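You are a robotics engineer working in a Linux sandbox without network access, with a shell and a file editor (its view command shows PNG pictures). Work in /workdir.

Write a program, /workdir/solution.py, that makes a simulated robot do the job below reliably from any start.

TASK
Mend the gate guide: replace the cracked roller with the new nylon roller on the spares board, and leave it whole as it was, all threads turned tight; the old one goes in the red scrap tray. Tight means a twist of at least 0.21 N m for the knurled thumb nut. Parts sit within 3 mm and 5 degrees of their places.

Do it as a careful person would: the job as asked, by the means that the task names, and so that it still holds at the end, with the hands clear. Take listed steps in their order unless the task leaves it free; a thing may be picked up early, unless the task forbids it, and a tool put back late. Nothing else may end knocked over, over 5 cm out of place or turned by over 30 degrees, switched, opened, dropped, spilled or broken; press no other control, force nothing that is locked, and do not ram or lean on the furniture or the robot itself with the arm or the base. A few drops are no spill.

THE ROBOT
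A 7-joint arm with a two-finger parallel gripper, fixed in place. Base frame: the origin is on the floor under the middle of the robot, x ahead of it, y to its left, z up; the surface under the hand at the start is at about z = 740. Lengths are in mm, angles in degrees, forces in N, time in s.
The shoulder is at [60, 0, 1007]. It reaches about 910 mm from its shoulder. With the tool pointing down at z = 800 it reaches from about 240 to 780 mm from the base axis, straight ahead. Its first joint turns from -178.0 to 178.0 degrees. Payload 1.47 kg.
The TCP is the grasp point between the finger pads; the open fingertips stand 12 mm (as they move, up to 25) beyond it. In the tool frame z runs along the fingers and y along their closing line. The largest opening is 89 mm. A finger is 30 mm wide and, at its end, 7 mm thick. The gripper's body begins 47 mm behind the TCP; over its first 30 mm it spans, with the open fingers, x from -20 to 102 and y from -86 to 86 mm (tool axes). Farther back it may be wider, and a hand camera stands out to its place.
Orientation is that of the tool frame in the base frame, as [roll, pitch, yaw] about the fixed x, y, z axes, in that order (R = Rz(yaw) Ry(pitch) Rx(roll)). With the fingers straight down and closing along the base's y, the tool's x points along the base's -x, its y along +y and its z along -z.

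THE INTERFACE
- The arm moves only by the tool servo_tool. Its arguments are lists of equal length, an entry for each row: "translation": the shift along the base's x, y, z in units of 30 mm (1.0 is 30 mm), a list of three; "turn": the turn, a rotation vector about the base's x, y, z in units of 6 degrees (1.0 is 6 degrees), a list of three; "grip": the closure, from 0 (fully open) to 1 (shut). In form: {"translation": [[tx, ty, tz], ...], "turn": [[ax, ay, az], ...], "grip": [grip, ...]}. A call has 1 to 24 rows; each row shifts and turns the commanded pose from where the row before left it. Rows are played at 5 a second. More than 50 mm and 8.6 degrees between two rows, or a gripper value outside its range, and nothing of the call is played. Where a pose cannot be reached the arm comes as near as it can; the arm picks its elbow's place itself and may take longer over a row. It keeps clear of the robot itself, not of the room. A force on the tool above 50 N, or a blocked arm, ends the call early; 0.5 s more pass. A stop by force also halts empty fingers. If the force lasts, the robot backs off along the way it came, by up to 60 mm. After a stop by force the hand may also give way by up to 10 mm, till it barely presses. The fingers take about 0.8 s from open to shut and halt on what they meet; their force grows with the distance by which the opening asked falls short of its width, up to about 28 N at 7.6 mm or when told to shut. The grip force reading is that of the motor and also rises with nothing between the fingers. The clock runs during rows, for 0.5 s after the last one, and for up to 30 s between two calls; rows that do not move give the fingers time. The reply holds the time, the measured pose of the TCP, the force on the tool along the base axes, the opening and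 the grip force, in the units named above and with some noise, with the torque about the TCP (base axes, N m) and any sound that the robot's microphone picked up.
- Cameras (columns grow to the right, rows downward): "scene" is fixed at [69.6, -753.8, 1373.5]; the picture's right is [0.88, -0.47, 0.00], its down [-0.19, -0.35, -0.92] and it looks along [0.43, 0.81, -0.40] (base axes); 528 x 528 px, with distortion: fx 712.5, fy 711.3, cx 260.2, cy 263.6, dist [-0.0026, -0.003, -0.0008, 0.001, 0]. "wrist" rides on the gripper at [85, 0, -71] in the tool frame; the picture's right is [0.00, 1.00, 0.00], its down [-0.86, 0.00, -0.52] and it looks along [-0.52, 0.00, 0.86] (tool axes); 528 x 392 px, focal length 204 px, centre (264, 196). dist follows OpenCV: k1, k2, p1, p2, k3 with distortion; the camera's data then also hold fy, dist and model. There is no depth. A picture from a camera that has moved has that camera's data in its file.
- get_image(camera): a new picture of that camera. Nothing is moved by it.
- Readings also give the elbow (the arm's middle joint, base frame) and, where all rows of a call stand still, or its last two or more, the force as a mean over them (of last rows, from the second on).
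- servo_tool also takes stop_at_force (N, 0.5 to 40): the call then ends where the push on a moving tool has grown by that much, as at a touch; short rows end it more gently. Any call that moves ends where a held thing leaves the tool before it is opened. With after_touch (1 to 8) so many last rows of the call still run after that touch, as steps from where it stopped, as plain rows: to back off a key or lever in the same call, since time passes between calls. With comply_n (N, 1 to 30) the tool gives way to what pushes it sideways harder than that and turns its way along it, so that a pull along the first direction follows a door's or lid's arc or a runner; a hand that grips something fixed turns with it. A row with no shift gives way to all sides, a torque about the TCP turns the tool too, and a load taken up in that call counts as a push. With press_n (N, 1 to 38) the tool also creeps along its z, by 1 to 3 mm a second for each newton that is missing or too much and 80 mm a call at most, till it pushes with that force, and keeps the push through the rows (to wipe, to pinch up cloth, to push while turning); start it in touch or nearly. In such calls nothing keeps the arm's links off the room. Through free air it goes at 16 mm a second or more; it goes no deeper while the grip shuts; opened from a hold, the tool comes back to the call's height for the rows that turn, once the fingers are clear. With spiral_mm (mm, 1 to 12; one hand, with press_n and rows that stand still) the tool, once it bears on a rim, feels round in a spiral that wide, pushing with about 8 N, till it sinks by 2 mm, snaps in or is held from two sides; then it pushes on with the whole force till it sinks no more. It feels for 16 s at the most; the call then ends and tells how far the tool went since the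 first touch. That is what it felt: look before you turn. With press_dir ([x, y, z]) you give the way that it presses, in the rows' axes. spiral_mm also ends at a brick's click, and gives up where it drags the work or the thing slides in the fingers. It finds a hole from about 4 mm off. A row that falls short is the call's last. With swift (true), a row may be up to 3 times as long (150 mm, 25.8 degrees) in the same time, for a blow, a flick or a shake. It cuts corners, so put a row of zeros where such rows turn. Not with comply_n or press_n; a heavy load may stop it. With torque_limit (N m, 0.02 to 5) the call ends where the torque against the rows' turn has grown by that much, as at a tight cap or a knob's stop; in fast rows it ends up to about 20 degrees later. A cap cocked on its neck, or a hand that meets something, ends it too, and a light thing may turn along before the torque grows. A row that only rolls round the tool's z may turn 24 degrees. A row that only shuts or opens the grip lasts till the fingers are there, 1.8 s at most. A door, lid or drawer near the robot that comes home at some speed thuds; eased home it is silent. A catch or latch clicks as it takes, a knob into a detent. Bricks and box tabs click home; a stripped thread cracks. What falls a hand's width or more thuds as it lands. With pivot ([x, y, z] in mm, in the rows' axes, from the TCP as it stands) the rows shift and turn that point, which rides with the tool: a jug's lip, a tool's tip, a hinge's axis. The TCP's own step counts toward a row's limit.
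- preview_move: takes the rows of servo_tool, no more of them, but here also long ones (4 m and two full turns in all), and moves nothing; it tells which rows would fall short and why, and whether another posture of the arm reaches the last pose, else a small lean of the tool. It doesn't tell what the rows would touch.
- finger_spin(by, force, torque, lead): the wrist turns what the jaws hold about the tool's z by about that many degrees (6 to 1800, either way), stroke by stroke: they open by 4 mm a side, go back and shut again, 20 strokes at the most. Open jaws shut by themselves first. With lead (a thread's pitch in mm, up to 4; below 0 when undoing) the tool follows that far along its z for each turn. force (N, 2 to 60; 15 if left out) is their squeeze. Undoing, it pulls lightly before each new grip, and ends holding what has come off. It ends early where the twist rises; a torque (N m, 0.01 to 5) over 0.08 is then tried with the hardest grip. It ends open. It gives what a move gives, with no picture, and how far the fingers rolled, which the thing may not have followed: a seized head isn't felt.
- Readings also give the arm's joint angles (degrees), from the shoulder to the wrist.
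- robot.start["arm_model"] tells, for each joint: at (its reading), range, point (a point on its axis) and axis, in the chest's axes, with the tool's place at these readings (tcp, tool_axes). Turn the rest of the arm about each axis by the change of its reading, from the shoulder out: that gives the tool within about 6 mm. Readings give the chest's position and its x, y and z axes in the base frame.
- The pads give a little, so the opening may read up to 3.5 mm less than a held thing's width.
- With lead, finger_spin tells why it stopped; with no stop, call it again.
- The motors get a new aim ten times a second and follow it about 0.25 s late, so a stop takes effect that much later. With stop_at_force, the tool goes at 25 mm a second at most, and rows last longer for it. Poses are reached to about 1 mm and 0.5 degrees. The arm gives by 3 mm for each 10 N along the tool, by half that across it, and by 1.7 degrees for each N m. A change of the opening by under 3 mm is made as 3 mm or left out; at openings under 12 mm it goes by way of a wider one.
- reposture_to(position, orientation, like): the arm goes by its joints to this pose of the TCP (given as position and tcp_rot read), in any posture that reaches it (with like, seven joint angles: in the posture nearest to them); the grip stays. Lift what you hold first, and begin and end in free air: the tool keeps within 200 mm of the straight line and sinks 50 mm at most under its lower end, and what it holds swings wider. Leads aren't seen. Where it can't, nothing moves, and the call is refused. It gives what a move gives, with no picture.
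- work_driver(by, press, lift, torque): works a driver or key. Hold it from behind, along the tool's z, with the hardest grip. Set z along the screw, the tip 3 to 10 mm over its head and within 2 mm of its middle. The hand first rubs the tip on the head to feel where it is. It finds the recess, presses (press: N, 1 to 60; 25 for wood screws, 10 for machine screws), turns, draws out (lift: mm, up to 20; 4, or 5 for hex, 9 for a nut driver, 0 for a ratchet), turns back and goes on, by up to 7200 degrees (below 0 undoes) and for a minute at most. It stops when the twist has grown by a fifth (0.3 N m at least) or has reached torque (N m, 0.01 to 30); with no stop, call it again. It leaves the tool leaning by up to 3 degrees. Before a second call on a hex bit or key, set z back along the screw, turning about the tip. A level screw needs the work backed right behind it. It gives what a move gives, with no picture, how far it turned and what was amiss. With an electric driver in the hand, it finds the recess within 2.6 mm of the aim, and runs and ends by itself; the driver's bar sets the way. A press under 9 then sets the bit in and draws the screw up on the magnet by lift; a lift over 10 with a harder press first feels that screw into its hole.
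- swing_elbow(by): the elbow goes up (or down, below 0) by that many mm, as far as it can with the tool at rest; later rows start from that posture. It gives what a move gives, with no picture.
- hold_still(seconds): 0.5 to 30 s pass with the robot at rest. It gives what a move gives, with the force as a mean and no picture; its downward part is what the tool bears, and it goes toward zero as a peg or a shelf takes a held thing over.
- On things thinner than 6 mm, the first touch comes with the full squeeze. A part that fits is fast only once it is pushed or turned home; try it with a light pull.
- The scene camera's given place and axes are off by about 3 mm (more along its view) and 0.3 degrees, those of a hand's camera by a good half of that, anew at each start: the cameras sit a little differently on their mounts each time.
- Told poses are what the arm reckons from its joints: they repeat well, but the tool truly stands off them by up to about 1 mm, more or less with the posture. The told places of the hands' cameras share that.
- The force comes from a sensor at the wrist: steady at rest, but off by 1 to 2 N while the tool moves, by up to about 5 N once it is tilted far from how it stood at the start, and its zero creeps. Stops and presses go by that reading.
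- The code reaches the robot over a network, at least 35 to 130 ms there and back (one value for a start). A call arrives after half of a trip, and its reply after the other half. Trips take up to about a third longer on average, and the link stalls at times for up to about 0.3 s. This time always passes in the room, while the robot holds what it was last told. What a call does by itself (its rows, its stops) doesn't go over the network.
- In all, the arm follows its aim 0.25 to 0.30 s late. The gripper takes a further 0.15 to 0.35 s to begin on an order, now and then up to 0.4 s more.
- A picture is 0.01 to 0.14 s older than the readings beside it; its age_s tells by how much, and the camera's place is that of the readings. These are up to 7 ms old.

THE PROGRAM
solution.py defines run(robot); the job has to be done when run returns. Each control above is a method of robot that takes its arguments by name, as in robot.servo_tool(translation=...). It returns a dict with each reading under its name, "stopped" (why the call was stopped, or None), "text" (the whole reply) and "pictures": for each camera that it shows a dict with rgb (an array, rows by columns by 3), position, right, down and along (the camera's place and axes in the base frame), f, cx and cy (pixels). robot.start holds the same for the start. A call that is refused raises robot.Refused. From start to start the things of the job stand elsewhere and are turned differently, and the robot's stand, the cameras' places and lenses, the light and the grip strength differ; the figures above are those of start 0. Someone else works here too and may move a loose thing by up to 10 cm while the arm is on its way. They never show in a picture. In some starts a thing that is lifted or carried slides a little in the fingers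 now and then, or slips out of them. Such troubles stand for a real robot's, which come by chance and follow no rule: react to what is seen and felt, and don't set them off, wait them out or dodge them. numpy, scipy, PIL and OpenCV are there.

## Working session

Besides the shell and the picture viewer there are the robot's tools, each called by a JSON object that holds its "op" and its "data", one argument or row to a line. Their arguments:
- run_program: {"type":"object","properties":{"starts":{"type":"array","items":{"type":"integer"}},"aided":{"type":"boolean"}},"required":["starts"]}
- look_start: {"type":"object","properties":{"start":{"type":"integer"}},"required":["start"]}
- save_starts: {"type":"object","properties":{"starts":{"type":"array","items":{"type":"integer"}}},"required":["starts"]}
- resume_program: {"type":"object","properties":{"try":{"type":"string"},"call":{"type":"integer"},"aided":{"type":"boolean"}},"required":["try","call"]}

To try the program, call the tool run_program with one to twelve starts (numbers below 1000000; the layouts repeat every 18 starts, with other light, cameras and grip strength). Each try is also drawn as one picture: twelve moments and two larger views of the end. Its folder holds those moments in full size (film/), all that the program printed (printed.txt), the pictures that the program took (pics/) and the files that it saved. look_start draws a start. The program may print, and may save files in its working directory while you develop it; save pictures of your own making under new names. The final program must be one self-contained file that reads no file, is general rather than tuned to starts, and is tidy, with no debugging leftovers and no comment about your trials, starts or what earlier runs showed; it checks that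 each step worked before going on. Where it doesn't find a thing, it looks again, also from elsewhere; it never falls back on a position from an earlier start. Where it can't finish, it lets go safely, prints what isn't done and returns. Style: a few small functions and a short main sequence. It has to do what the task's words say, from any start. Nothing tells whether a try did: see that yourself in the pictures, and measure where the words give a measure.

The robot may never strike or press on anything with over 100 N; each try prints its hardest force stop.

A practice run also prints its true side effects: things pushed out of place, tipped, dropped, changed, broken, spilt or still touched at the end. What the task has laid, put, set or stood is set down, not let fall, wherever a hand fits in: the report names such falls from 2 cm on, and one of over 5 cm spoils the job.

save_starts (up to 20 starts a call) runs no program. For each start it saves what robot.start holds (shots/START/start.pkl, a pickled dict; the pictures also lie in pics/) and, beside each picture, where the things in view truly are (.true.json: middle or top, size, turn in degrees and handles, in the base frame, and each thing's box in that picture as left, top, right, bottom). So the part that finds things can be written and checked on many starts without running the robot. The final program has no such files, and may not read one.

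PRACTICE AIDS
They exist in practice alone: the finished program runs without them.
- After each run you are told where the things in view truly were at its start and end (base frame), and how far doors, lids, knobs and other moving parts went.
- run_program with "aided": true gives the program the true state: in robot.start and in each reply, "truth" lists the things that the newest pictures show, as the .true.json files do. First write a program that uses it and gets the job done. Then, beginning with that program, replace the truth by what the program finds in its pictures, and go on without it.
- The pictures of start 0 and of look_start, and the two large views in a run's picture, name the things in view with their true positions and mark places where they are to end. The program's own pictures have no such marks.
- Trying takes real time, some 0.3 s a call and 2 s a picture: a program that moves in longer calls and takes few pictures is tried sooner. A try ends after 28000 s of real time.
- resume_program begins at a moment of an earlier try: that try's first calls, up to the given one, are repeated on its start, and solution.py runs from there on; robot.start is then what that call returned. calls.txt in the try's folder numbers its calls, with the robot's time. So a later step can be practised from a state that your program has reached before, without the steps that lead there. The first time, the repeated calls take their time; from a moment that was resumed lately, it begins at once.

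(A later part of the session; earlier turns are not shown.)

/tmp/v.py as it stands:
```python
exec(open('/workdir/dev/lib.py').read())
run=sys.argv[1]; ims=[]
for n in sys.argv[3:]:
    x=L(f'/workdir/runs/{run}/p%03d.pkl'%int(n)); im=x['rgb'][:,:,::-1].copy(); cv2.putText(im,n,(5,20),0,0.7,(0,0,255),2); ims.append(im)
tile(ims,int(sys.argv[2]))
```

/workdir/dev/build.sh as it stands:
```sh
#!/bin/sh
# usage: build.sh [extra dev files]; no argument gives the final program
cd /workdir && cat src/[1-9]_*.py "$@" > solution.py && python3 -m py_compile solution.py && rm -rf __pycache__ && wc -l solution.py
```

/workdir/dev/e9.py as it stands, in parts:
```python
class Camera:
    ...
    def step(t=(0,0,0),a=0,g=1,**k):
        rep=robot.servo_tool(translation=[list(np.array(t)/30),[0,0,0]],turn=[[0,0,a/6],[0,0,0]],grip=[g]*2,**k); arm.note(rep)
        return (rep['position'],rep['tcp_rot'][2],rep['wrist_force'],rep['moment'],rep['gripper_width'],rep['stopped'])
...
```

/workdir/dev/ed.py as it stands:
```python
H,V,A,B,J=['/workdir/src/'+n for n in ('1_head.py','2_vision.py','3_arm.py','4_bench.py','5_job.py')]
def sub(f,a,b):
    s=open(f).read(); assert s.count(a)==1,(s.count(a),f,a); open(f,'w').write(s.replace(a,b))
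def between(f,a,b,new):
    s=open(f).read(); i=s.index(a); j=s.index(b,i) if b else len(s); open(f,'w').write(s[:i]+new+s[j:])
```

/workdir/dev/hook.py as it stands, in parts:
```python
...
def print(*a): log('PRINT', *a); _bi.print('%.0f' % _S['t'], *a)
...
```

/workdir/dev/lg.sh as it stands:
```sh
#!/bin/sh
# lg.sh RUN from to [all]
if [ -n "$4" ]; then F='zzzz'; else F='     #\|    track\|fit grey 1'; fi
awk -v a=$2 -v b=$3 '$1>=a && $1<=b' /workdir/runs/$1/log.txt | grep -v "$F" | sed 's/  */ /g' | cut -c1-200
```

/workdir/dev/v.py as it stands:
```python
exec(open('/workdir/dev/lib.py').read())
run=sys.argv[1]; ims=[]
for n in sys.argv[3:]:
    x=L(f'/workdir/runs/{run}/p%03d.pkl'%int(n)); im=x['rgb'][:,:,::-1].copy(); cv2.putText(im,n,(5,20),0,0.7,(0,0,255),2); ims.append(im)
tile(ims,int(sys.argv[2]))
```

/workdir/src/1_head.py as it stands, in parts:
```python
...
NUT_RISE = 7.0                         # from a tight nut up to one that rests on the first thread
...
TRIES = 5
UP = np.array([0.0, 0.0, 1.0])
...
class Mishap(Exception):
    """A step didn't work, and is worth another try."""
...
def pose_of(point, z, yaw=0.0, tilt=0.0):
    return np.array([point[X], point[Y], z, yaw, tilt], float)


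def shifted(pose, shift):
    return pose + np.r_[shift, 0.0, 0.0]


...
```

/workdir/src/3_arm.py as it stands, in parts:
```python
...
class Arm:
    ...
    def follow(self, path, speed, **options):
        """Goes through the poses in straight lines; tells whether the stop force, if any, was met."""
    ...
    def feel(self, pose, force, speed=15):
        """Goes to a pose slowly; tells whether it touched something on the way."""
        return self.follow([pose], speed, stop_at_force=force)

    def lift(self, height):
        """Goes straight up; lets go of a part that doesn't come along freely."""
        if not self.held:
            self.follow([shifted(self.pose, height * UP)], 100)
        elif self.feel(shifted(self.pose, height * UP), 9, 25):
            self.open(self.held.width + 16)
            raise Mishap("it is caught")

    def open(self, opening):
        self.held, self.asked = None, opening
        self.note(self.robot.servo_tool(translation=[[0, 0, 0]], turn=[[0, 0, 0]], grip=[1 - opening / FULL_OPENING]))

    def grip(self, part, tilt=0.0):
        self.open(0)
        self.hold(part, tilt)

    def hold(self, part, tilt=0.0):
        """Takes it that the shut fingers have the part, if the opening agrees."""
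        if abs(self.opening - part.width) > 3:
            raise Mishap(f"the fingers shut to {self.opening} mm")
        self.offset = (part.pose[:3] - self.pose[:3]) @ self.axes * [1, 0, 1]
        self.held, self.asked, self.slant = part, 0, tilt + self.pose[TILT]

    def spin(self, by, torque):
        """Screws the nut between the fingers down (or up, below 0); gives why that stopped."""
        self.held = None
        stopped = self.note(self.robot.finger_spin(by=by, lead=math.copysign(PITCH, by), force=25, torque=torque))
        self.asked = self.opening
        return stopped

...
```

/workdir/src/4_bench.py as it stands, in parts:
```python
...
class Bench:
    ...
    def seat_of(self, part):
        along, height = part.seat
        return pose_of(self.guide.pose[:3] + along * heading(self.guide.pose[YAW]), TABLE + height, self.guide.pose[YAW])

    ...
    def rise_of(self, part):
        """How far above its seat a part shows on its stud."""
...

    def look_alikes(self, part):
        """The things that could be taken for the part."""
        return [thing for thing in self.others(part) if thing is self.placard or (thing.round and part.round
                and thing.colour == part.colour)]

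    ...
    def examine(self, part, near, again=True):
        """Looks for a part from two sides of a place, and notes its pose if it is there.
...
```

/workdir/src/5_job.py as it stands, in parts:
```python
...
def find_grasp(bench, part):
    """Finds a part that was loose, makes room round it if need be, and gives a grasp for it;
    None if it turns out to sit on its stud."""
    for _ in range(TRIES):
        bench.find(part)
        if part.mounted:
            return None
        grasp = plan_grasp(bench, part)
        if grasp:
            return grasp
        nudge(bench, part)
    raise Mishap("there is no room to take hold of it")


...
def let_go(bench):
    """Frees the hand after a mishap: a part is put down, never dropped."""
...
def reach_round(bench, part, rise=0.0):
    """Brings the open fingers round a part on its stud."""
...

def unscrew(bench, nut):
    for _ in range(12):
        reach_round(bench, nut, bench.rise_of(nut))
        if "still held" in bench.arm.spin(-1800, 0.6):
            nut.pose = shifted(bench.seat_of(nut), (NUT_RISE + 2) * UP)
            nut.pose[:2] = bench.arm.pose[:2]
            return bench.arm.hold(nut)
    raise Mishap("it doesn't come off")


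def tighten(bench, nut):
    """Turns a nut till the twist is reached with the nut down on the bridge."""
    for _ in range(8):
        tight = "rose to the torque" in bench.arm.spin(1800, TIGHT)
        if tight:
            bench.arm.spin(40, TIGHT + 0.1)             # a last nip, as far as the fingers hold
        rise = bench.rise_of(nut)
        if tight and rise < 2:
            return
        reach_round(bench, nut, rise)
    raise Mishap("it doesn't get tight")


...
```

```bash
cd /workdir && dev/lg.sh 019_start16 320 345 all; echo; dev/lg.sh 019_start13 1700 1830 all | grep -v hyp | head -120
```

```text
 320.3 #68 servo_ 6 [560.3, 274.3, 895.2] [179.9, -0.1, 92.1] F [0.0, 0.4, 0.3] Mz 0.0 w 88.8 j [23, -11, -56] 
 321.4 pic 17 close_look call 70
 321.4 fit grey 1 from [560.43 273.96 746. 91.92 0. ] by [0.25 0.17 0. 0.54 0. ] q 0.69 
 321.4 track [560.02 274.08 746. 92.12 0. ] like 0.92
 321.4 track [560.02 274.08 746. 92.12 0. ] like 0.92
 321.4 fit brass 1 from [558.36 319.05 838. 92.12 0. ] by [0. 0. 7.54 0. 0. ] q 0.89 
 321.4 fit brass 1 from [558.36 319.05 842. 92.12 0. ] by [0. 0. 3.55 0. 0. ] q 0.89 
 321.4 fit brass 1 from [558.36 319.05 846. 92.12 0. ] by [ 0. 0. -0.45 0. 0. ] q 0.89 
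 321.4 < rise_of thumb nut[558.36 319.05 845.54 92.12 0. ] = 7.35 TRUTH [557.0, 320.0, 842.0] 122.0 0 cpu 0.4
 323.7 #71 servo_ 4 [558.1, 318.9, 883.4] [-179.8, 0.0, 92.2] F [0.0, 0.2, 0.5] Mz 0.0 w 48.0 j [23, -13, -52] 
 325.2 #72 servo_ 5 5 [559.2, 318.8, 862.7] [180.0, 0.1, 91.9] F [0.1, 0.3, 0.4] Mz 0.01 w 48.0 j [22, -14, -51] 
 326.2 #73 servo_ 2 [558.4, 319.6, 862.6] [180.0, 0.1, 91.9] F [-0.1, 0.3, 0.4] Mz 0.0 w 48.0 j [22, -14, -51] 
 327.2 #74 servo_ 2 [557.8, 318.7, 862.5] [-180.0, 0.1, 92.4] F [0.0, 0.2, 0.3] Mz 0.01 w 48.0 j [22, -14, -51] 
 328.1 #75 servo_ 2 [558.2, 319.4, 862.8] [179.7, -0.3, 91.9] F [0.1, 0.3, 0.4] Mz 0.0 w 48.0 j [22, -13, -51] 
 336.9 #76 finger 0 [557.8, 319.5, 868.0] [179.7, 0.2, -138.2] F [0.0, 0.2, -0.4] Mz 0.01 w 29.5 j [46, -30, -171] -130.0 it has come off its thread and is still held
 336.9 < unscrew thumb nut[557.8 319.5 847. 92.12 0. ] = None TRUTH [557.0, 320.0, 848.0] -120.0 1 cpu 3.5
 337.7 #77 servo_ 1 9 [557.9, 320.1, 872.1] [179.7, 0.2, -138.1] F [-0.2, 0.3, -0.2] Mz -0.01 w 30.0 j [46, -29, -171] 
 337.7 < free_spot = [400.33 369.84 772. 92.12 -0.2 ] cpu 0.0
 337.7 > set_down [400.33 369.84 772. 92.12 -0.2 ]
 339.5 #79 servo_ 2 9 [558.1, 319.7, 873.2] [179.9, 0.4, -138.2] F [0.2, 0.3, 0.4] Mz 0.0 w 29.5 j [46, -29, -171] stopped in row 2: the force on the tool changed by as much as was asked; the commande
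 340.7 #80 servo_ 1 [557.9, 319.7, 873.2] [-179.6, 0.5, -138.1] F [0.1, 0.2, 0.3] Mz 0.01 w 45.6 j [46, -30, -171] 
 340.7 PRINT n: it is caught
 340.7 > lay_aside thumb nut[558.15 319.75 852.2 221.8 0.2 ]
 340.7 > find thumb nut[558.15 319.75 852.2 221.8 0.2 ]
 342.4 #81 servo_ 1 [558.0, 319.3, 890.6] [179.9, 0.4, -138.2] F [0.0, 0.3, 0.2] Mz 0.01 w 45.6 j [47, -28, -172] 

1700.3 #805 servo_ 4 5 [366.5, 420.8, 765.6] [-179.7, -0.3, 83.8] F [-0.4, 0.2, 1.7] Mz 0.02 w 52.0 j [35, -28, -11] 
1701.7 #806 servo_ 1 [366.4, 420.7, 765.7] [-179.8, -0.3, 83.8] F [-0.3, 0.5, 1.8] Mz 0.0 w 32.0 j [35, -28, -11] 
1701.7 < pick_up bridge[366.46 421.08 744. 84.03 0. ] = None TRUTH [366.0, 422.0, 744.0] -96.0 0 cpu 0.3
1701.7 > slide_on bridge[366.46 421.08 744. 84.03 0. ]
1703.5 #807 servo_ 5 9 [366.8, 421.3, 788.6] [-179.8, -0.2, 83.8] F [-0.5, 0.1, -1.3] Mz 0.02 w 32.0 j [36, -26, -12] 
1707.7 #808 servo_ 16 [540.4, 308.7, 874.7] [179.7, -0.3, 59.6] F [0.0, 0.0, 1.6] Mz 0.02 w 39.5 j [30, -16, -16] 
1708.5 #809 servo_ 1 [540.3, 308.7, 874.7] [179.7, -0.3, 59.6] F [-0.2, -0.1, 1.6] Mz 0.02 w 39.5 j [30, -16, -16] 
1708.5 PRINT DROP bridge at [ -1. 0. 875.]
1710.0 #810 servo_ 1 [540.3, 308.7, 874.7] [179.7, -0.3, 59.6] F [-0.1, 0.0, 1.7] Mz 0.02 w 0.0 j [30, -16, -16] 
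1710.0 PRINT on bridge: the fingers don't hold it
1711.2 #811 servo_ 1 [540.3, 308.7, 874.7] [179.7, -0.3, 59.6] F [-0.2, 0.1, 1.6] Mz 0.02 w 14.0 j [30, -16, -16] 
1711.2 > put_on bridge[540.5 309.03 853. 59.6 -0. ]
1711.2 > find bridge[540.5 309.03 853. 59.6 -0. ]
1712.1 #812 servo_ 1 [540.6, 308.5, 893.7] [179.7, -0.3, 59.6] F [-0.2, -0.1, 0.8] Mz 0.02 w 14.0 j [31, -15, -17] 
1713.7 #813 servo_ 5 [541.9, 238.2, 896.6] [-179.8, -14.9, 32.9] F [-0.4, 0.0, 1.3] Mz 0.01 w 88.9 j [28, -4, -4] 
1714.7 pic 126 examine call 815
1717.2 #816 servo_ 8 [476.7, 340.1, 880.6] [-179.8, -14.8, 32.9] F [-0.4, -0.1, 1.5] Mz 0.02 w 88.9 j [30, -14, 17] 
1718.3 pic 127 examine call 818
1718.3 < find bridge[541.22 309.46 822.9 58.92 0. ] = None TRUTH [541.0, 310.0, 823.0] -121.0 0 cpu 3.6
1723.3 #819 servo_ 1 [476.7, 340.0, 880.7] [-179.9, -14.9, 32.5] F [-0.4, 0.2, 1.4] Mz 0.01 w 47.6 j [30, -14, 17] 
1723.3 > rise_of bridge[541.22 309.46 822.9 58.92 0. ]
1725.1 #820 servo_ 5 [540.9, 309.8, 895.3] [-179.8, -0.2, 59.5] F [-0.6, 0.2, 1.4] Mz 0.01 w 88.9 j [34, -16, -16] 
1726.1 pic 128 close_look call 822
1726.1 fit grey 1 from [541.01 309.17 746. 59.63 0. ] by [ 0.04 0.27 0. -0.29 0. ] q 0.77 
1726.1 track [541.05 309.09 746. 59.52 0. ] like 0.93
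1726.1 track [541.05 309.09 746. 59.52 0. ] like 0.93
1726.1 fit grey 1 from [541.05 309.09 823. 59.52 0. ] by [0. 0. 1.04 0. 0. ] q 0.77 
1726.1 fit grey 1 from [541.05 309.09 827. 59.52 0. ] by [ 0. 0. -2.95 0. 0. ] q 0.77 
1726.1 fit grey 1 from [541.05 309.09 831. 59.52 0. ] by [ 0. 0. -6.96 0. 0. ] q 0.77 
1726.1 < rise_of bridge[541.05 309.09 824.04 59.52 0. ] = 1.04 TRUTH [541.0, 310.0, 823.0] -121.0 0 cpu 0.4
1726.1 < put_on bridge[541.05 309.09 824.04 59.52 0. ] = None TRUTH [541.0, 310.0, 823.0] -121.0 0 cpu 4.0
1726.1 > lay_aside bridge[541.05 309.09 824.04 59.52 0. ]
1727.4 #823 servo_ 2 [541.5, 309.0, 895.5] [179.8, 0.1, 60.0] F [-0.4, 0.3, 1.6] Mz 0.02 w 88.9 j [34, -17, -16] 
1728.5 pic 129 close_look call 825
1728.5 fit grey 1 from [541.05 309.09 746. 59.52 0. ] by [-0.02 0.92 0. -0.2 0. ] q 0.81 
1728.5 track [541. 309.64 746. 59.65 0. ] like 0.93
1728.5 track [541. 309.64 746. 59.65 0. ] like 0.93
1729.8 #826 servo_ 2 [540.8, 310.0, 859.2] [-179.8, -0.2, 59.5] F [-0.1, 0.1, 1.1] Mz 0.02 w 49.9 j [32, -18, -15] 
1730.8 #827 servo_ 2 [541.4, 309.0, 859.5] [179.7, 0.0, 59.5] F [-0.2, -0.1, 1.3] Mz 0.02 w 49.9 j [32, -19, -14] 
1731.7 #828 servo_ 2 [540.9, 309.7, 858.1] [-179.8, 0.1, 59.9] F [-0.3, 0.1, 1.6] Mz 0.01 w 49.9 j [32, -19, -15] 
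1732.9 #829 servo_ 2 [540.9, 309.7, 859.3] [-179.8, 0.1, 59.4] F [-0.1, -0.2, 1.5] Mz 0.03 w 49.9 j [32, -18, -15] 
1734.0 #830 servo_ 3 5 [541.6, 309.8, 846.0] [179.5, 0.0, 59.9] F [-0.2, 0.4, 1.4] Mz 0.03 w 49.9 j [32, -20, -14] 
1735.0 #831 servo_ 2 [540.5, 309.3, 845.2] [-180.0, -0.3, 59.4] F [-0.3, 0.1, 1.1] Mz 0.03 w 49.9 j [32, -19, -14] 
1736.0 #832 servo_ 2 [540.5, 309.5, 844.4] [-179.8, 0.1, 59.9] F [-0.4, 0.0, 1.3] Mz 0.03 w 49.9 j [32, -19, -15] 
1736.9 #833 servo_ 2 [541.5, 309.9, 845.2] [-179.8, 0.2, 59.4] F [-0.4, 0.0, 1.5] Mz 0.03 w 49.9 j [32, -19, -14] 
1737.9 #834 servo_ 2 [540.5, 309.4, 845.3] [-180.0, -0.3, 59.9] F [-0.3, 0.2, 1.1] Mz 0.02 w 49.9 j [32, -19, -15] 
1739.5 #835 servo_ 1 [540.5, 309.4, 845.3] [-180.0, -0.3, 59.9] F [0.0, 0.9, 2.6] Mz 0.04 w 32.0 j [32, -19, -15] 
1741.1 #836 servo_ 5 9 [540.6, 309.1, 866.1] [-180.0, -0.3, 59.9] F [-0.6, 0.1, -1.6] Mz 0.03 w 32.0 j [32, -18, -15] 
1741.1 < free_spot = [365.71 421.22 766.3 84.05 0.3 ] cpu 1.9
1741.1 > set_down [365.71 421.22 766.3 84.05 0.3 ]
1744.4 #838 servo_ 2 9 [540.9, 309.4, 875.4] [-180.0, -0.3, 59.9] F [-0.4, -0.1, -1.8] Mz 0.02 w 32.0 j [33, -18, -16] 
1745.6 #839 servo_ 3 [501.1, 335.0, 865.3] [-180.0, -0.2, 65.2] F [0.2, 0.5, 1.5] Mz 0.03 w 39.5 j [35, -18, -16] 
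1746.4 #840 servo_ 1 [501.0, 334.5, 864.4] [-179.9, -0.2, 65.1] F [0.0, 0.2, 1.4] Mz 0.03 w 39.5 j [35, -18, -16] 
1746.4 PRINT DROP bridge at [ 1. 47. 864.]
1747.7 #841 servo_ 1 [501.1, 334.5, 864.4] [-179.9, -0.2, 65.1] F [-0.1, 0.1, 1.3] Mz 0.03 w 0.0 j [35, -18, -16] 
1747.7 PRINT off bridge: the fingers don't hold it
1748.9 #842 servo_ 1 [501.1, 334.5, 864.4] [-179.9, -0.2, 65.1] F [0.0, 0.3, 1.5] Mz 0.02 w 14.0 j [35, -18, -16] 
1748.9 > lay_aside bridge[501.28 334.88 842.1 65.1 0.1 ]
1748.9 > find bridge[501.28 334.88 842.1 65.1 0.1 ]
1749.8 #843 servo_ 1 [500.3, 334.0, 883.5] [-180.0, -0.2, 65.2] F [-0.6, 0.3, 1.4] Mz 0.02 w 14.0 j [35, -16, -17] 
1751.4 #844 servo_ 5 [508.9, 265.4, 885.6] [180.0, -14.8, 37.3] F [-0.3, 0.0, 1.1] Mz 0.01 w 88.4 j [33, -5, -4] 
1752.5 pic 130 examine call 846
1754.9 #847 servo_ 7 [435.9, 360.4, 869.0] [179.8, -15.1, 37.2] F [-0.3, -0.1, 1.4] Mz 0.01 w 88.4 j [34, -16, 19] 
1756.0 pic 131 examine call 849
1762.0 #850 servo_ 5 [474.0, 311.8, 863.5] [179.9, -15.1, 43.5] F [-0.5, 0.2, 1.2] Mz 0.0 w 88.4 j [35, -9, -1] 
1763.1 pic 132 examine call 852
1765.4 #853 servo_ 7 [391.6, 397.6, 863.8] [179.8, -15.1, 43.5] F [-0.3, 0.0, 1.3] Mz 0.02 w 88.4 j [36, -18, 20] 
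1766.5 pic 133 examine call 855
1766.5 < find bridge[459.59 379.98 744. 89.79 0. ] = None TRUTH [460.0, 381.0, 744.0] -90.0 180 cpu 8.2
1766.5 < plan_grasp bridge[459.59 379.98 744. 89.79 0. ] = ([459.59 379.98 766.05 89.79 0. ] 52 0.00) TRUTH [460.0, 381.0, 744.0] -90.0 180 cpu 0.0
1766.5 > pick_up bridge[459.59 379.98 744. 89.79 0. ]
1772.1 #857 servo_ 8 [460.1, 380.3, 784.5] [-179.6, 0.0, 89.9] F [-0.6, 0.0, 1.4] Mz 0.03 w 51.5 j [37, -29, -27] 
1773.2 pic 134 pick_up call 859
1773.2 fit grey 1 from [459.59 379.98 744. 89.79 0. ] by [-0.12 0.36 0. 0. 0. ] q 0.96 
1774.7 #860 servo_ 4 5 [459.1, 380.3, 765.8] [179.7, 0.2, 89.9] F [-0.4, 0.4, 1.5] Mz 0.03 w 51.5 j [36, -31, -26] 
1775.8 #861 servo_ 1 [459.4, 380.4, 765.9] [179.7, 0.2, 89.9] F [0.0, 0.1, 1.6] Mz 0.04 w 32.0 j [36, -31, -26] 
1775.8 < pick_up bridge[459.47 380.33 744. 89.79 0. ] = None TRUTH [460.0, 381.0, 744.0] -90.0 180 cpu 0.4
1775.8 < free_spot = [365.77 421.74 765.9 84.05 -0.2 ] cpu 1.6
1775.8 > set_down [365.77 421.74 765.9 84.05 -0.2 ]
1779.4 #863 servo_ 6 9 [459.4, 380.0, 792.4] [-179.9, 0.1, 89.9] F [-0.5, -0.1, -1.2] Mz 0.02 w 32.0 j [38, -29, -27] 
1781.4 #864 servo_ 7 [365.6, 422.3, 788.3] [179.9, 0.2, 84.0] F [-0.4, -0.2, -1.1] Mz 0.03 w 32.0 j [38, -28, -11] 
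1782.8 #865 servo_ 9 2.5 [365.7, 422.8, 782.0] [179.9, 0.2, 84.1] F [-0.5, -0.2, -0.5] Mz 0.02 w 32.0 j [38, -28, -10] stopped in row 5: the force on the tool changed by as much as was asked; the comm
1783.9 #866 servo_ 7 4 [365.5, 422.6, 781.9] [179.8, 0.0, 84.1] F [-0.5, -0.1, -0.9] Mz 0.04 w 32.0 j [38, -29, -10] stopped in row 3: the force on the tool changed by as much as was asked; the comman
1785.1 #867 servo_ 1 [366.4, 422.0, 782.0] [-179.8, 0.3, 84.1] F [-0.4, -0.1, 1.3] Mz 0.03 w 47.6 j [38, -28, -11] 
1785.1 < set_down [365.77 421.74 765.9 84.05 -0.2 ] = None cpu 0.2
1785.1 < lay_aside bridge[365.5 422.61 744. 84.1 -0.2 ] = None TRUTH [365.0, 426.0, 744.0] -97.0 180 cpu 10.5
1785.1 > put_on bridge[365.5 422.61 744. 84.1 -0.2 ]
1785.1 > find bridge[365.5 422.61 744. 84.1 -0.2 ]
1786.0 #868 servo_ 1 [366.2, 421.7, 785.0] [-179.8, 0.3, 84.1] F [-0.3, -0.3, 1.3] Mz 0.02 w 47.6 j [38, -28, -11] 
1787.7 #869 servo_ 6 [391.8, 357.2, 864.1] [179.8, -15.0, 54.1] F [-0.4, 0.1, 1.4] Mz 0.01 w 88.9 j [45, -4, -5] 
1788.8 pic 135 examine call 871
1791.0 #872 servo_ 7 [295.1, 428.4, 864.6] [-179.9, -15.2, 54.0] F [-0.4, 0.0, 1.4] Mz 0.02 w 88.9 j [48, -14, 18] 
1792.0 pic 136 examine call 874
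1792.0 < find bridge[364.54 424.41 744. 82.64 0. ] = None TRUTH [365.0, 426.0, 744.0] -97.0 180 cpu 1.9
1792.0 < plan_grasp bridge[364.54 424.41 744. 82.64 0. ] = ([364.54 424.41 766.05 82.64 0. ] 52 0.00) TRUTH [365.0, 426.0, 744.0] -97.0 180 cpu 0.0
1797.6 #876 servo_ 15 [540.5, 309.3, 895.1] [179.7, 0.1, 59.6] F [-0.5, 0.0, 1.4] Mz 0.02 w 88.9 j [37, -19, -14] 
1798.6 pic 137 close_look call 878
1798.6 fit grey 1 from [541. 309.64 746. 59.65 0. ] by [ 0.15 -0.15 0. -0.23 0. ] q 0.80 
1798.6 track [541.19 309.16 746. 59.71 0. ] like 0.87
1798.6 track [541.19 309.16 746. 59.71 0. ] like 0.87
1798.6 > pick_up bridge[364.54 424.41 744. 82.64 0. ]
1802.1 #879 servo_ 12 [363.8, 424.4, 784.8] [-179.8, 0.0, 82.5] F [-0.1, -0.2, 1.6] Mz 0.03 w 52.0 j [39, -29, -8] 
1803.1 pic 138 pick_up call 881
1803.1 fit grey 1 from [364.54 424.41 744. 82.64 0. ] by [-0.06 0.19 0. 0. 0. ] q 0.92 
1804.2 #882 servo_ 2 [365.4, 424.2, 784.1] [-179.8, 0.0, 82.9] F [-0.2, 0.3, 1.7] Mz 0.03 w 52.0 j [39, -29, -9] 
1805.2 #883 servo_ 2 [364.0, 425.0, 784.4] [179.8, 0.0, 82.6] F [-0.3, 0.0, 1.7] Mz 0.02 w 52.0 j [39, -29, -8] 
1806.1 #884 servo_ 2 [364.1, 424.8, 784.3] [179.8, 0.1, 82.6] F [-0.4, -0.1, 1.6] Mz 0.02 w 52.0 j [39, -29, -8] 
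1807.4 #885 servo_ 4 5 [364.3, 424.5, 778.4] [179.9, 0.0, 82.5] F [-1.5, -1.0, 3.6] Mz 0.0 w 52.0 j [38, -30, -8] stopped in row 4: the force on the tool changed by as much as was asked; the commanded
1807.4 PRINT on bridge: something is in the fingers' way
1807.4 > put_on bridge[364.48 424.6 744. 82.64 0. ]
1807.4 > find bridge[364.48 424.6 744. 82.64 0. ]
1808.3 #886 servo_ 1 [364.8, 423.5, 788.3] [-180.0, 0.0, 82.5] F [-0.2, -0.1, 1.1] Mz 0.02 w 52.0 j [39, -29, -9] 
1809.8 #887 servo_ 5 [391.9, 360.2, 863.4] [-179.8, -15.0, 54.5] F [-0.8, 0.1, 1.3] Mz -0.01 w 88.9 j [48, -5, -4] 
1810.9 pic 139 examine call 889
1813.1 #890 servo_ 7 [294.2, 430.2, 864.8] [-180.0, -15.0, 54.2] F [-0.4, -0.2, 1.4] Mz 0.0 w 88.9 j [50, -15, 19] 
1814.1 pic 140 examine call 892
1814.1 < find bridge[364.5 424.52 744. 82.6 0. ] = None TRUTH [365.0, 426.0, 744.0] -97.0 180 cpu 1.9
1814.1 < plan_grasp bridge[364.5 424.52 744. 82.6 0. ] = ([362.45 408.67 768.95 82.6 -14. ] 52 0.00) TRUTH [365.0, 426.0, 744.0] -97.0 180 cpu 0.4
1814.1 > pick_up bridge[364.5 424.52 744. 82.6 0. ]
1818.3 #894 servo_ 7 [363.1, 408.1, 793.4] [179.9, 14.1, 82.6] F [-0.5, 0.1, 1.2] Mz 0.03 w 52.0 j [40, -32, -6] 
```

```bash
cd /workdir && python3 dev/v.py 019_start13 2 135 136 138 139; dev/lg.sh 019_start13 1814 1990 | grep -v hyp | grep "PRINT\|plan_grasp\|< find" | head -50; python3 - <<'E'
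import pickle
for n in (125,135,138):
    p=pickle.load(open('/workdir/runs/019_start13/p%03d.pkl'%n,'rb'))
    print(n,[(t['name'],t.get('centre')) for t in p['truth']]); print([(a,b.round()) for a,b,c in p['things'] if 'nut' in a])
E
```

```text
1814.1 < find bridge[364.5 424.52 744. 82.6 0. ] = None TRUTH [365.0, 426.0, 744.0] -97.0 180 cpu 1.9
1814.1 < plan_grasp bridge[364.5 424.52 744. 82.6 0. ] = ([362.45 408.67 768.95 82.6 -14. ] 52 0.00) TRUTH [365.0, 426.0, 744.0] -97.0 180 cpu 0.4
1842.3 < find bridge[364.53 421.26 744. 84.5 0. ] = None TRUTH [365.0, 423.0, 744.0] -95.0 180 cpu 2.1
1842.3 < plan_grasp bridge[364.53 421.26 744. 84.5 0. ] = ([364.53 421.26 766.05 84.5 0. ] 52 0.00) TRUTH [365.0, 423.0, 744.0] -95.0 180 cpu 0.0
1855.8 PRINT on bridge: something is in the fingers' way
1862.8 < find bridge[364.69 421.23 744. 84.48 0. ] = None TRUTH [365.0, 423.0, 744.0] -95.0 180 cpu 2.0
1862.8 < plan_grasp bridge[364.69 421.23 744. 84.48 0. ] = ([363.15 405.32 768.95 84.48 -14. ] 52 0.00) TRUTH [365.0, 423.0, 744.0] -95.0 180 cpu 0.4
1877.8 PRINT DROP bridge at [ -7. 202. 807.]
1879.3 PRINT on bridge: the fingers don't hold it
1887.9 < find bridge[364.46 422.09 744. 84.85 0. ] = None TRUTH [365.0, 423.0, 744.0] -95.0 180 cpu 3.8
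1887.9 < plan_grasp bridge[364.46 422.09 744. 84.85 0. ] = ([364.46 422.09 766.05 84.85 0. ] 52 0.00) TRUTH [365.0, 423.0, 744.0] -95.0 180 cpu 0.0
1902.5 PRINT on bridge: something is in the fingers' way
1909.9 < find bridge[364.46 422.06 744. 84.85 0. ] = None TRUTH [365.0, 423.0, 744.0] -95.0 180 cpu 4.4
1909.9 < plan_grasp bridge[364.46 422.06 744. 84.85 0. ] = ([363.02 406.14 768.95 84.85 -14. ] 52 0.00) TRUTH [365.0, 423.0, 744.0] -95.0 180 cpu 0.6
1939.7 < find bridge[365.63 421.92 744. 84.46 0. ] = None TRUTH [366.0, 423.0, 744.0] -95.0 180 cpu 2.2
1939.7 < plan_grasp bridge[365.63 421.92 744. 84.46 0. ] = ([365.63 421.92 766.05 84.46 0. ] 52 0.00) TRUTH [366.0, 423.0, 744.0] -95.0 180 cpu 0.0
1955.5 PRINT on bridge: something is in the fingers' way
1959.8 PRINT END False
125 [('gate guide base', [541.0, 310.0, 789.0]), ('nylon roller', [565.0, 349.0, 786.0]), ('roller spacer', [565.0, 349.0, 812.0]), ('nylon roller', [613.0, 530.0, 775.0]), ('roller spacer', [519.0, 271.0, 812.0]), ('guide bridge', [367.0, 422.0, 744.0]), ('knurled thumb nut', [441.0, 427.0, 748.0]), ('knurled thumb nut', [367.0, 295.0, 748.0]), ('cracked roller', [519.0, 271.0, 786.0]), ('spares board', [578.0, 557.0, 747.0]), ('leaflet', [800.0, 310.0, 873.0])]
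[('thumb nut', array([445., 422., 751.,  59.,   0.])), ('thumb nut', array([366., 293., 751.,  60.,   0.]))]
135 [('gate guide base', [541.0, 310.0, 789.0]), ('nylon roller', [565.0, 349.0, 786.0]), ('roller spacer', [565.0, 349.0, 812.0]), ('nylon roller', [613.0, 530.0, 775.0]), ('roller spacer', [518.0, 272.0, 812.0]), ('guide bridge', [365.0, 426.0, 744.0]), ('knurled thumb nut', [398.0, 440.0, 748.0]), ('knurled thumb nut', [367.0, 295.0, 748.0]), ('cracked roller', [519.0, 272.0, 786.0]), ('spares board', [578.0, 557.0, 747.0]), ('leaflet', [800.0, 310.0, 873.0]), ('red scrap tray', [595.0, 23.0, 757.0])]
[('thumb nut', array([445., 422., 751.,  59.,   0.])), ('thumb nut', array([366., 293., 751.,  60.,   0.]))]
138 [('gate guide base', [541.0, 310.0, 789.0]), ('nylon roller', [565.0, 349.0, 786.0]), ('roller spacer', [565.0, 349.0, 812.0]), ('nylon roller', [613.0, 530.0, 775.0]), ('roller spacer', [518.0, 272.0, 812.0]), ('guide bridge', [365.0, 426.0, 744.0]), ('knurled thumb nut', [398.0, 440.0, 748.0]), ('knurled thumb nut', [367.0, 295.0, 748.0]), ('cracked roller', [519.0, 272.0, 786.0]), ('spares board', [578.0, 557.0, 747.0]), ('leaflet', [800.0, 310.0, 873.0])]
[('thumb nut', array([445., 422., 751.,  59.,   0.])), ('thumb nut', array([366., 293., 751.,  60.,   0.]))]
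```

View /tmp/o.png

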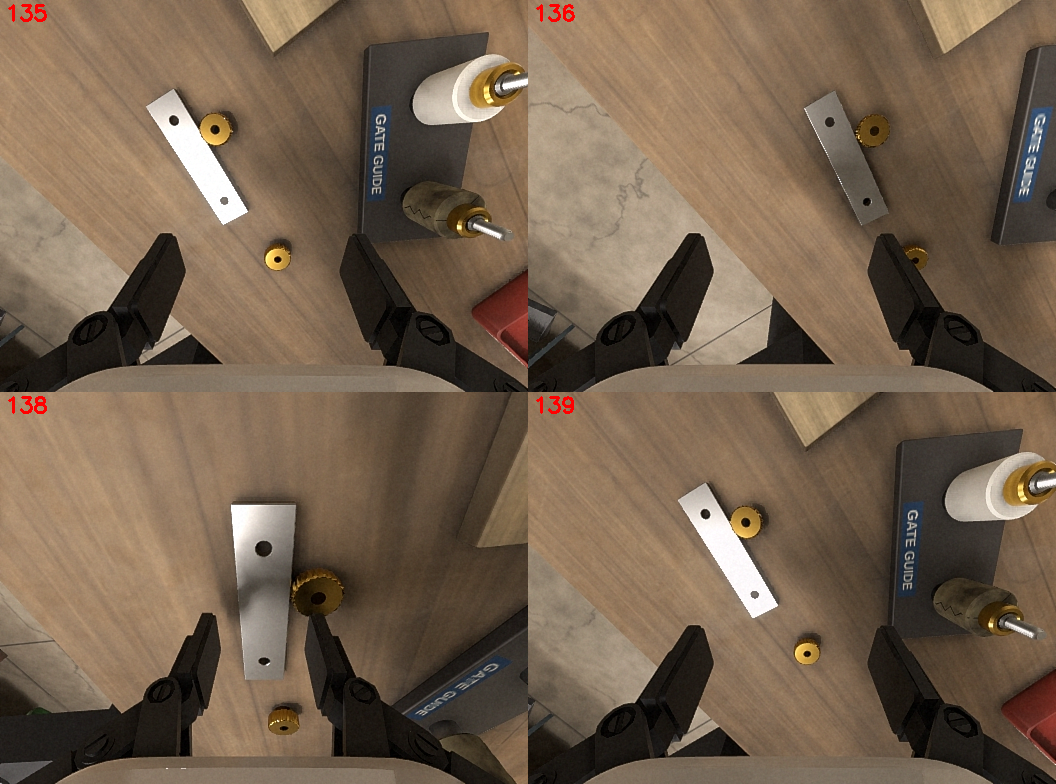

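```bash
cd /workdir && python3 - <<'E'
exec(open('dev/ed.py').read())
between(J,'def unscrew(','def tighten(','''def pulls_off(arm, nut):
    """Grips a nut and pulls lightly; lets go again if its thread still holds it."""
    arm.grip(nut)
    if arm.feel(shifted(arm.pose, 4 * UP), 3, 5):
        arm.open(nut.width + 16)
    return arm.held is nut


def unscrew(bench, nut):
    """Ends with the nut in the hand. At the very end of its thread it may turn no more, yet lift off."""
    arm = bench.arm
    for turns in range(12):
        reach_round(bench, nut, bench.rise_of(nut))
        if turns > 2 and pulls_off(arm, nut):
            return
        if "still held" in arm.spin(-1800, 0.6):
            nut.pose = pose_of(arm.pose, bench.seat_of(nut)[Z] + NUT_RISE + 2)
            return arm.hold(nut)
    raise Mishap("it doesn't come off")


''')
sub(A,'''        if not self.held:
            self.follow([shifted(self.pose, height * UP)], 100)
        elif self.feel(shifted(self.pose, height * UP), 9, 25):
''','''        top = shifted(self.pose, height * UP)
        if not self.held:
            self.follow([top], 100)
        elif all(self.feel(top, 9, 25) for _ in range(2)):
''')
sub(B,'''    def look_alikes(self, part):''','''    def take_stock(self):
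        """Measures the loose parts anew, as a mishap may have shifted them."""
        for part in (*self.nuts, self.spacer, self.bridge, self.new):
            if part.pose is not None and not part.mounted:
                self.examine(part, part.pose)

    def look_alikes(self, part):''')
sub(J,'''    for _ in range(TRIES):
        try:
            let_go(bench)
            step(bench, *arguments)''','''    for again in range(TRIES):
        try:
            let_go(bench)
            if again:
                bench.take_stock()
            step(bench, *arguments)''')
E
dev/build.sh dev/hook.py
```

```text
1186 solution.py
```

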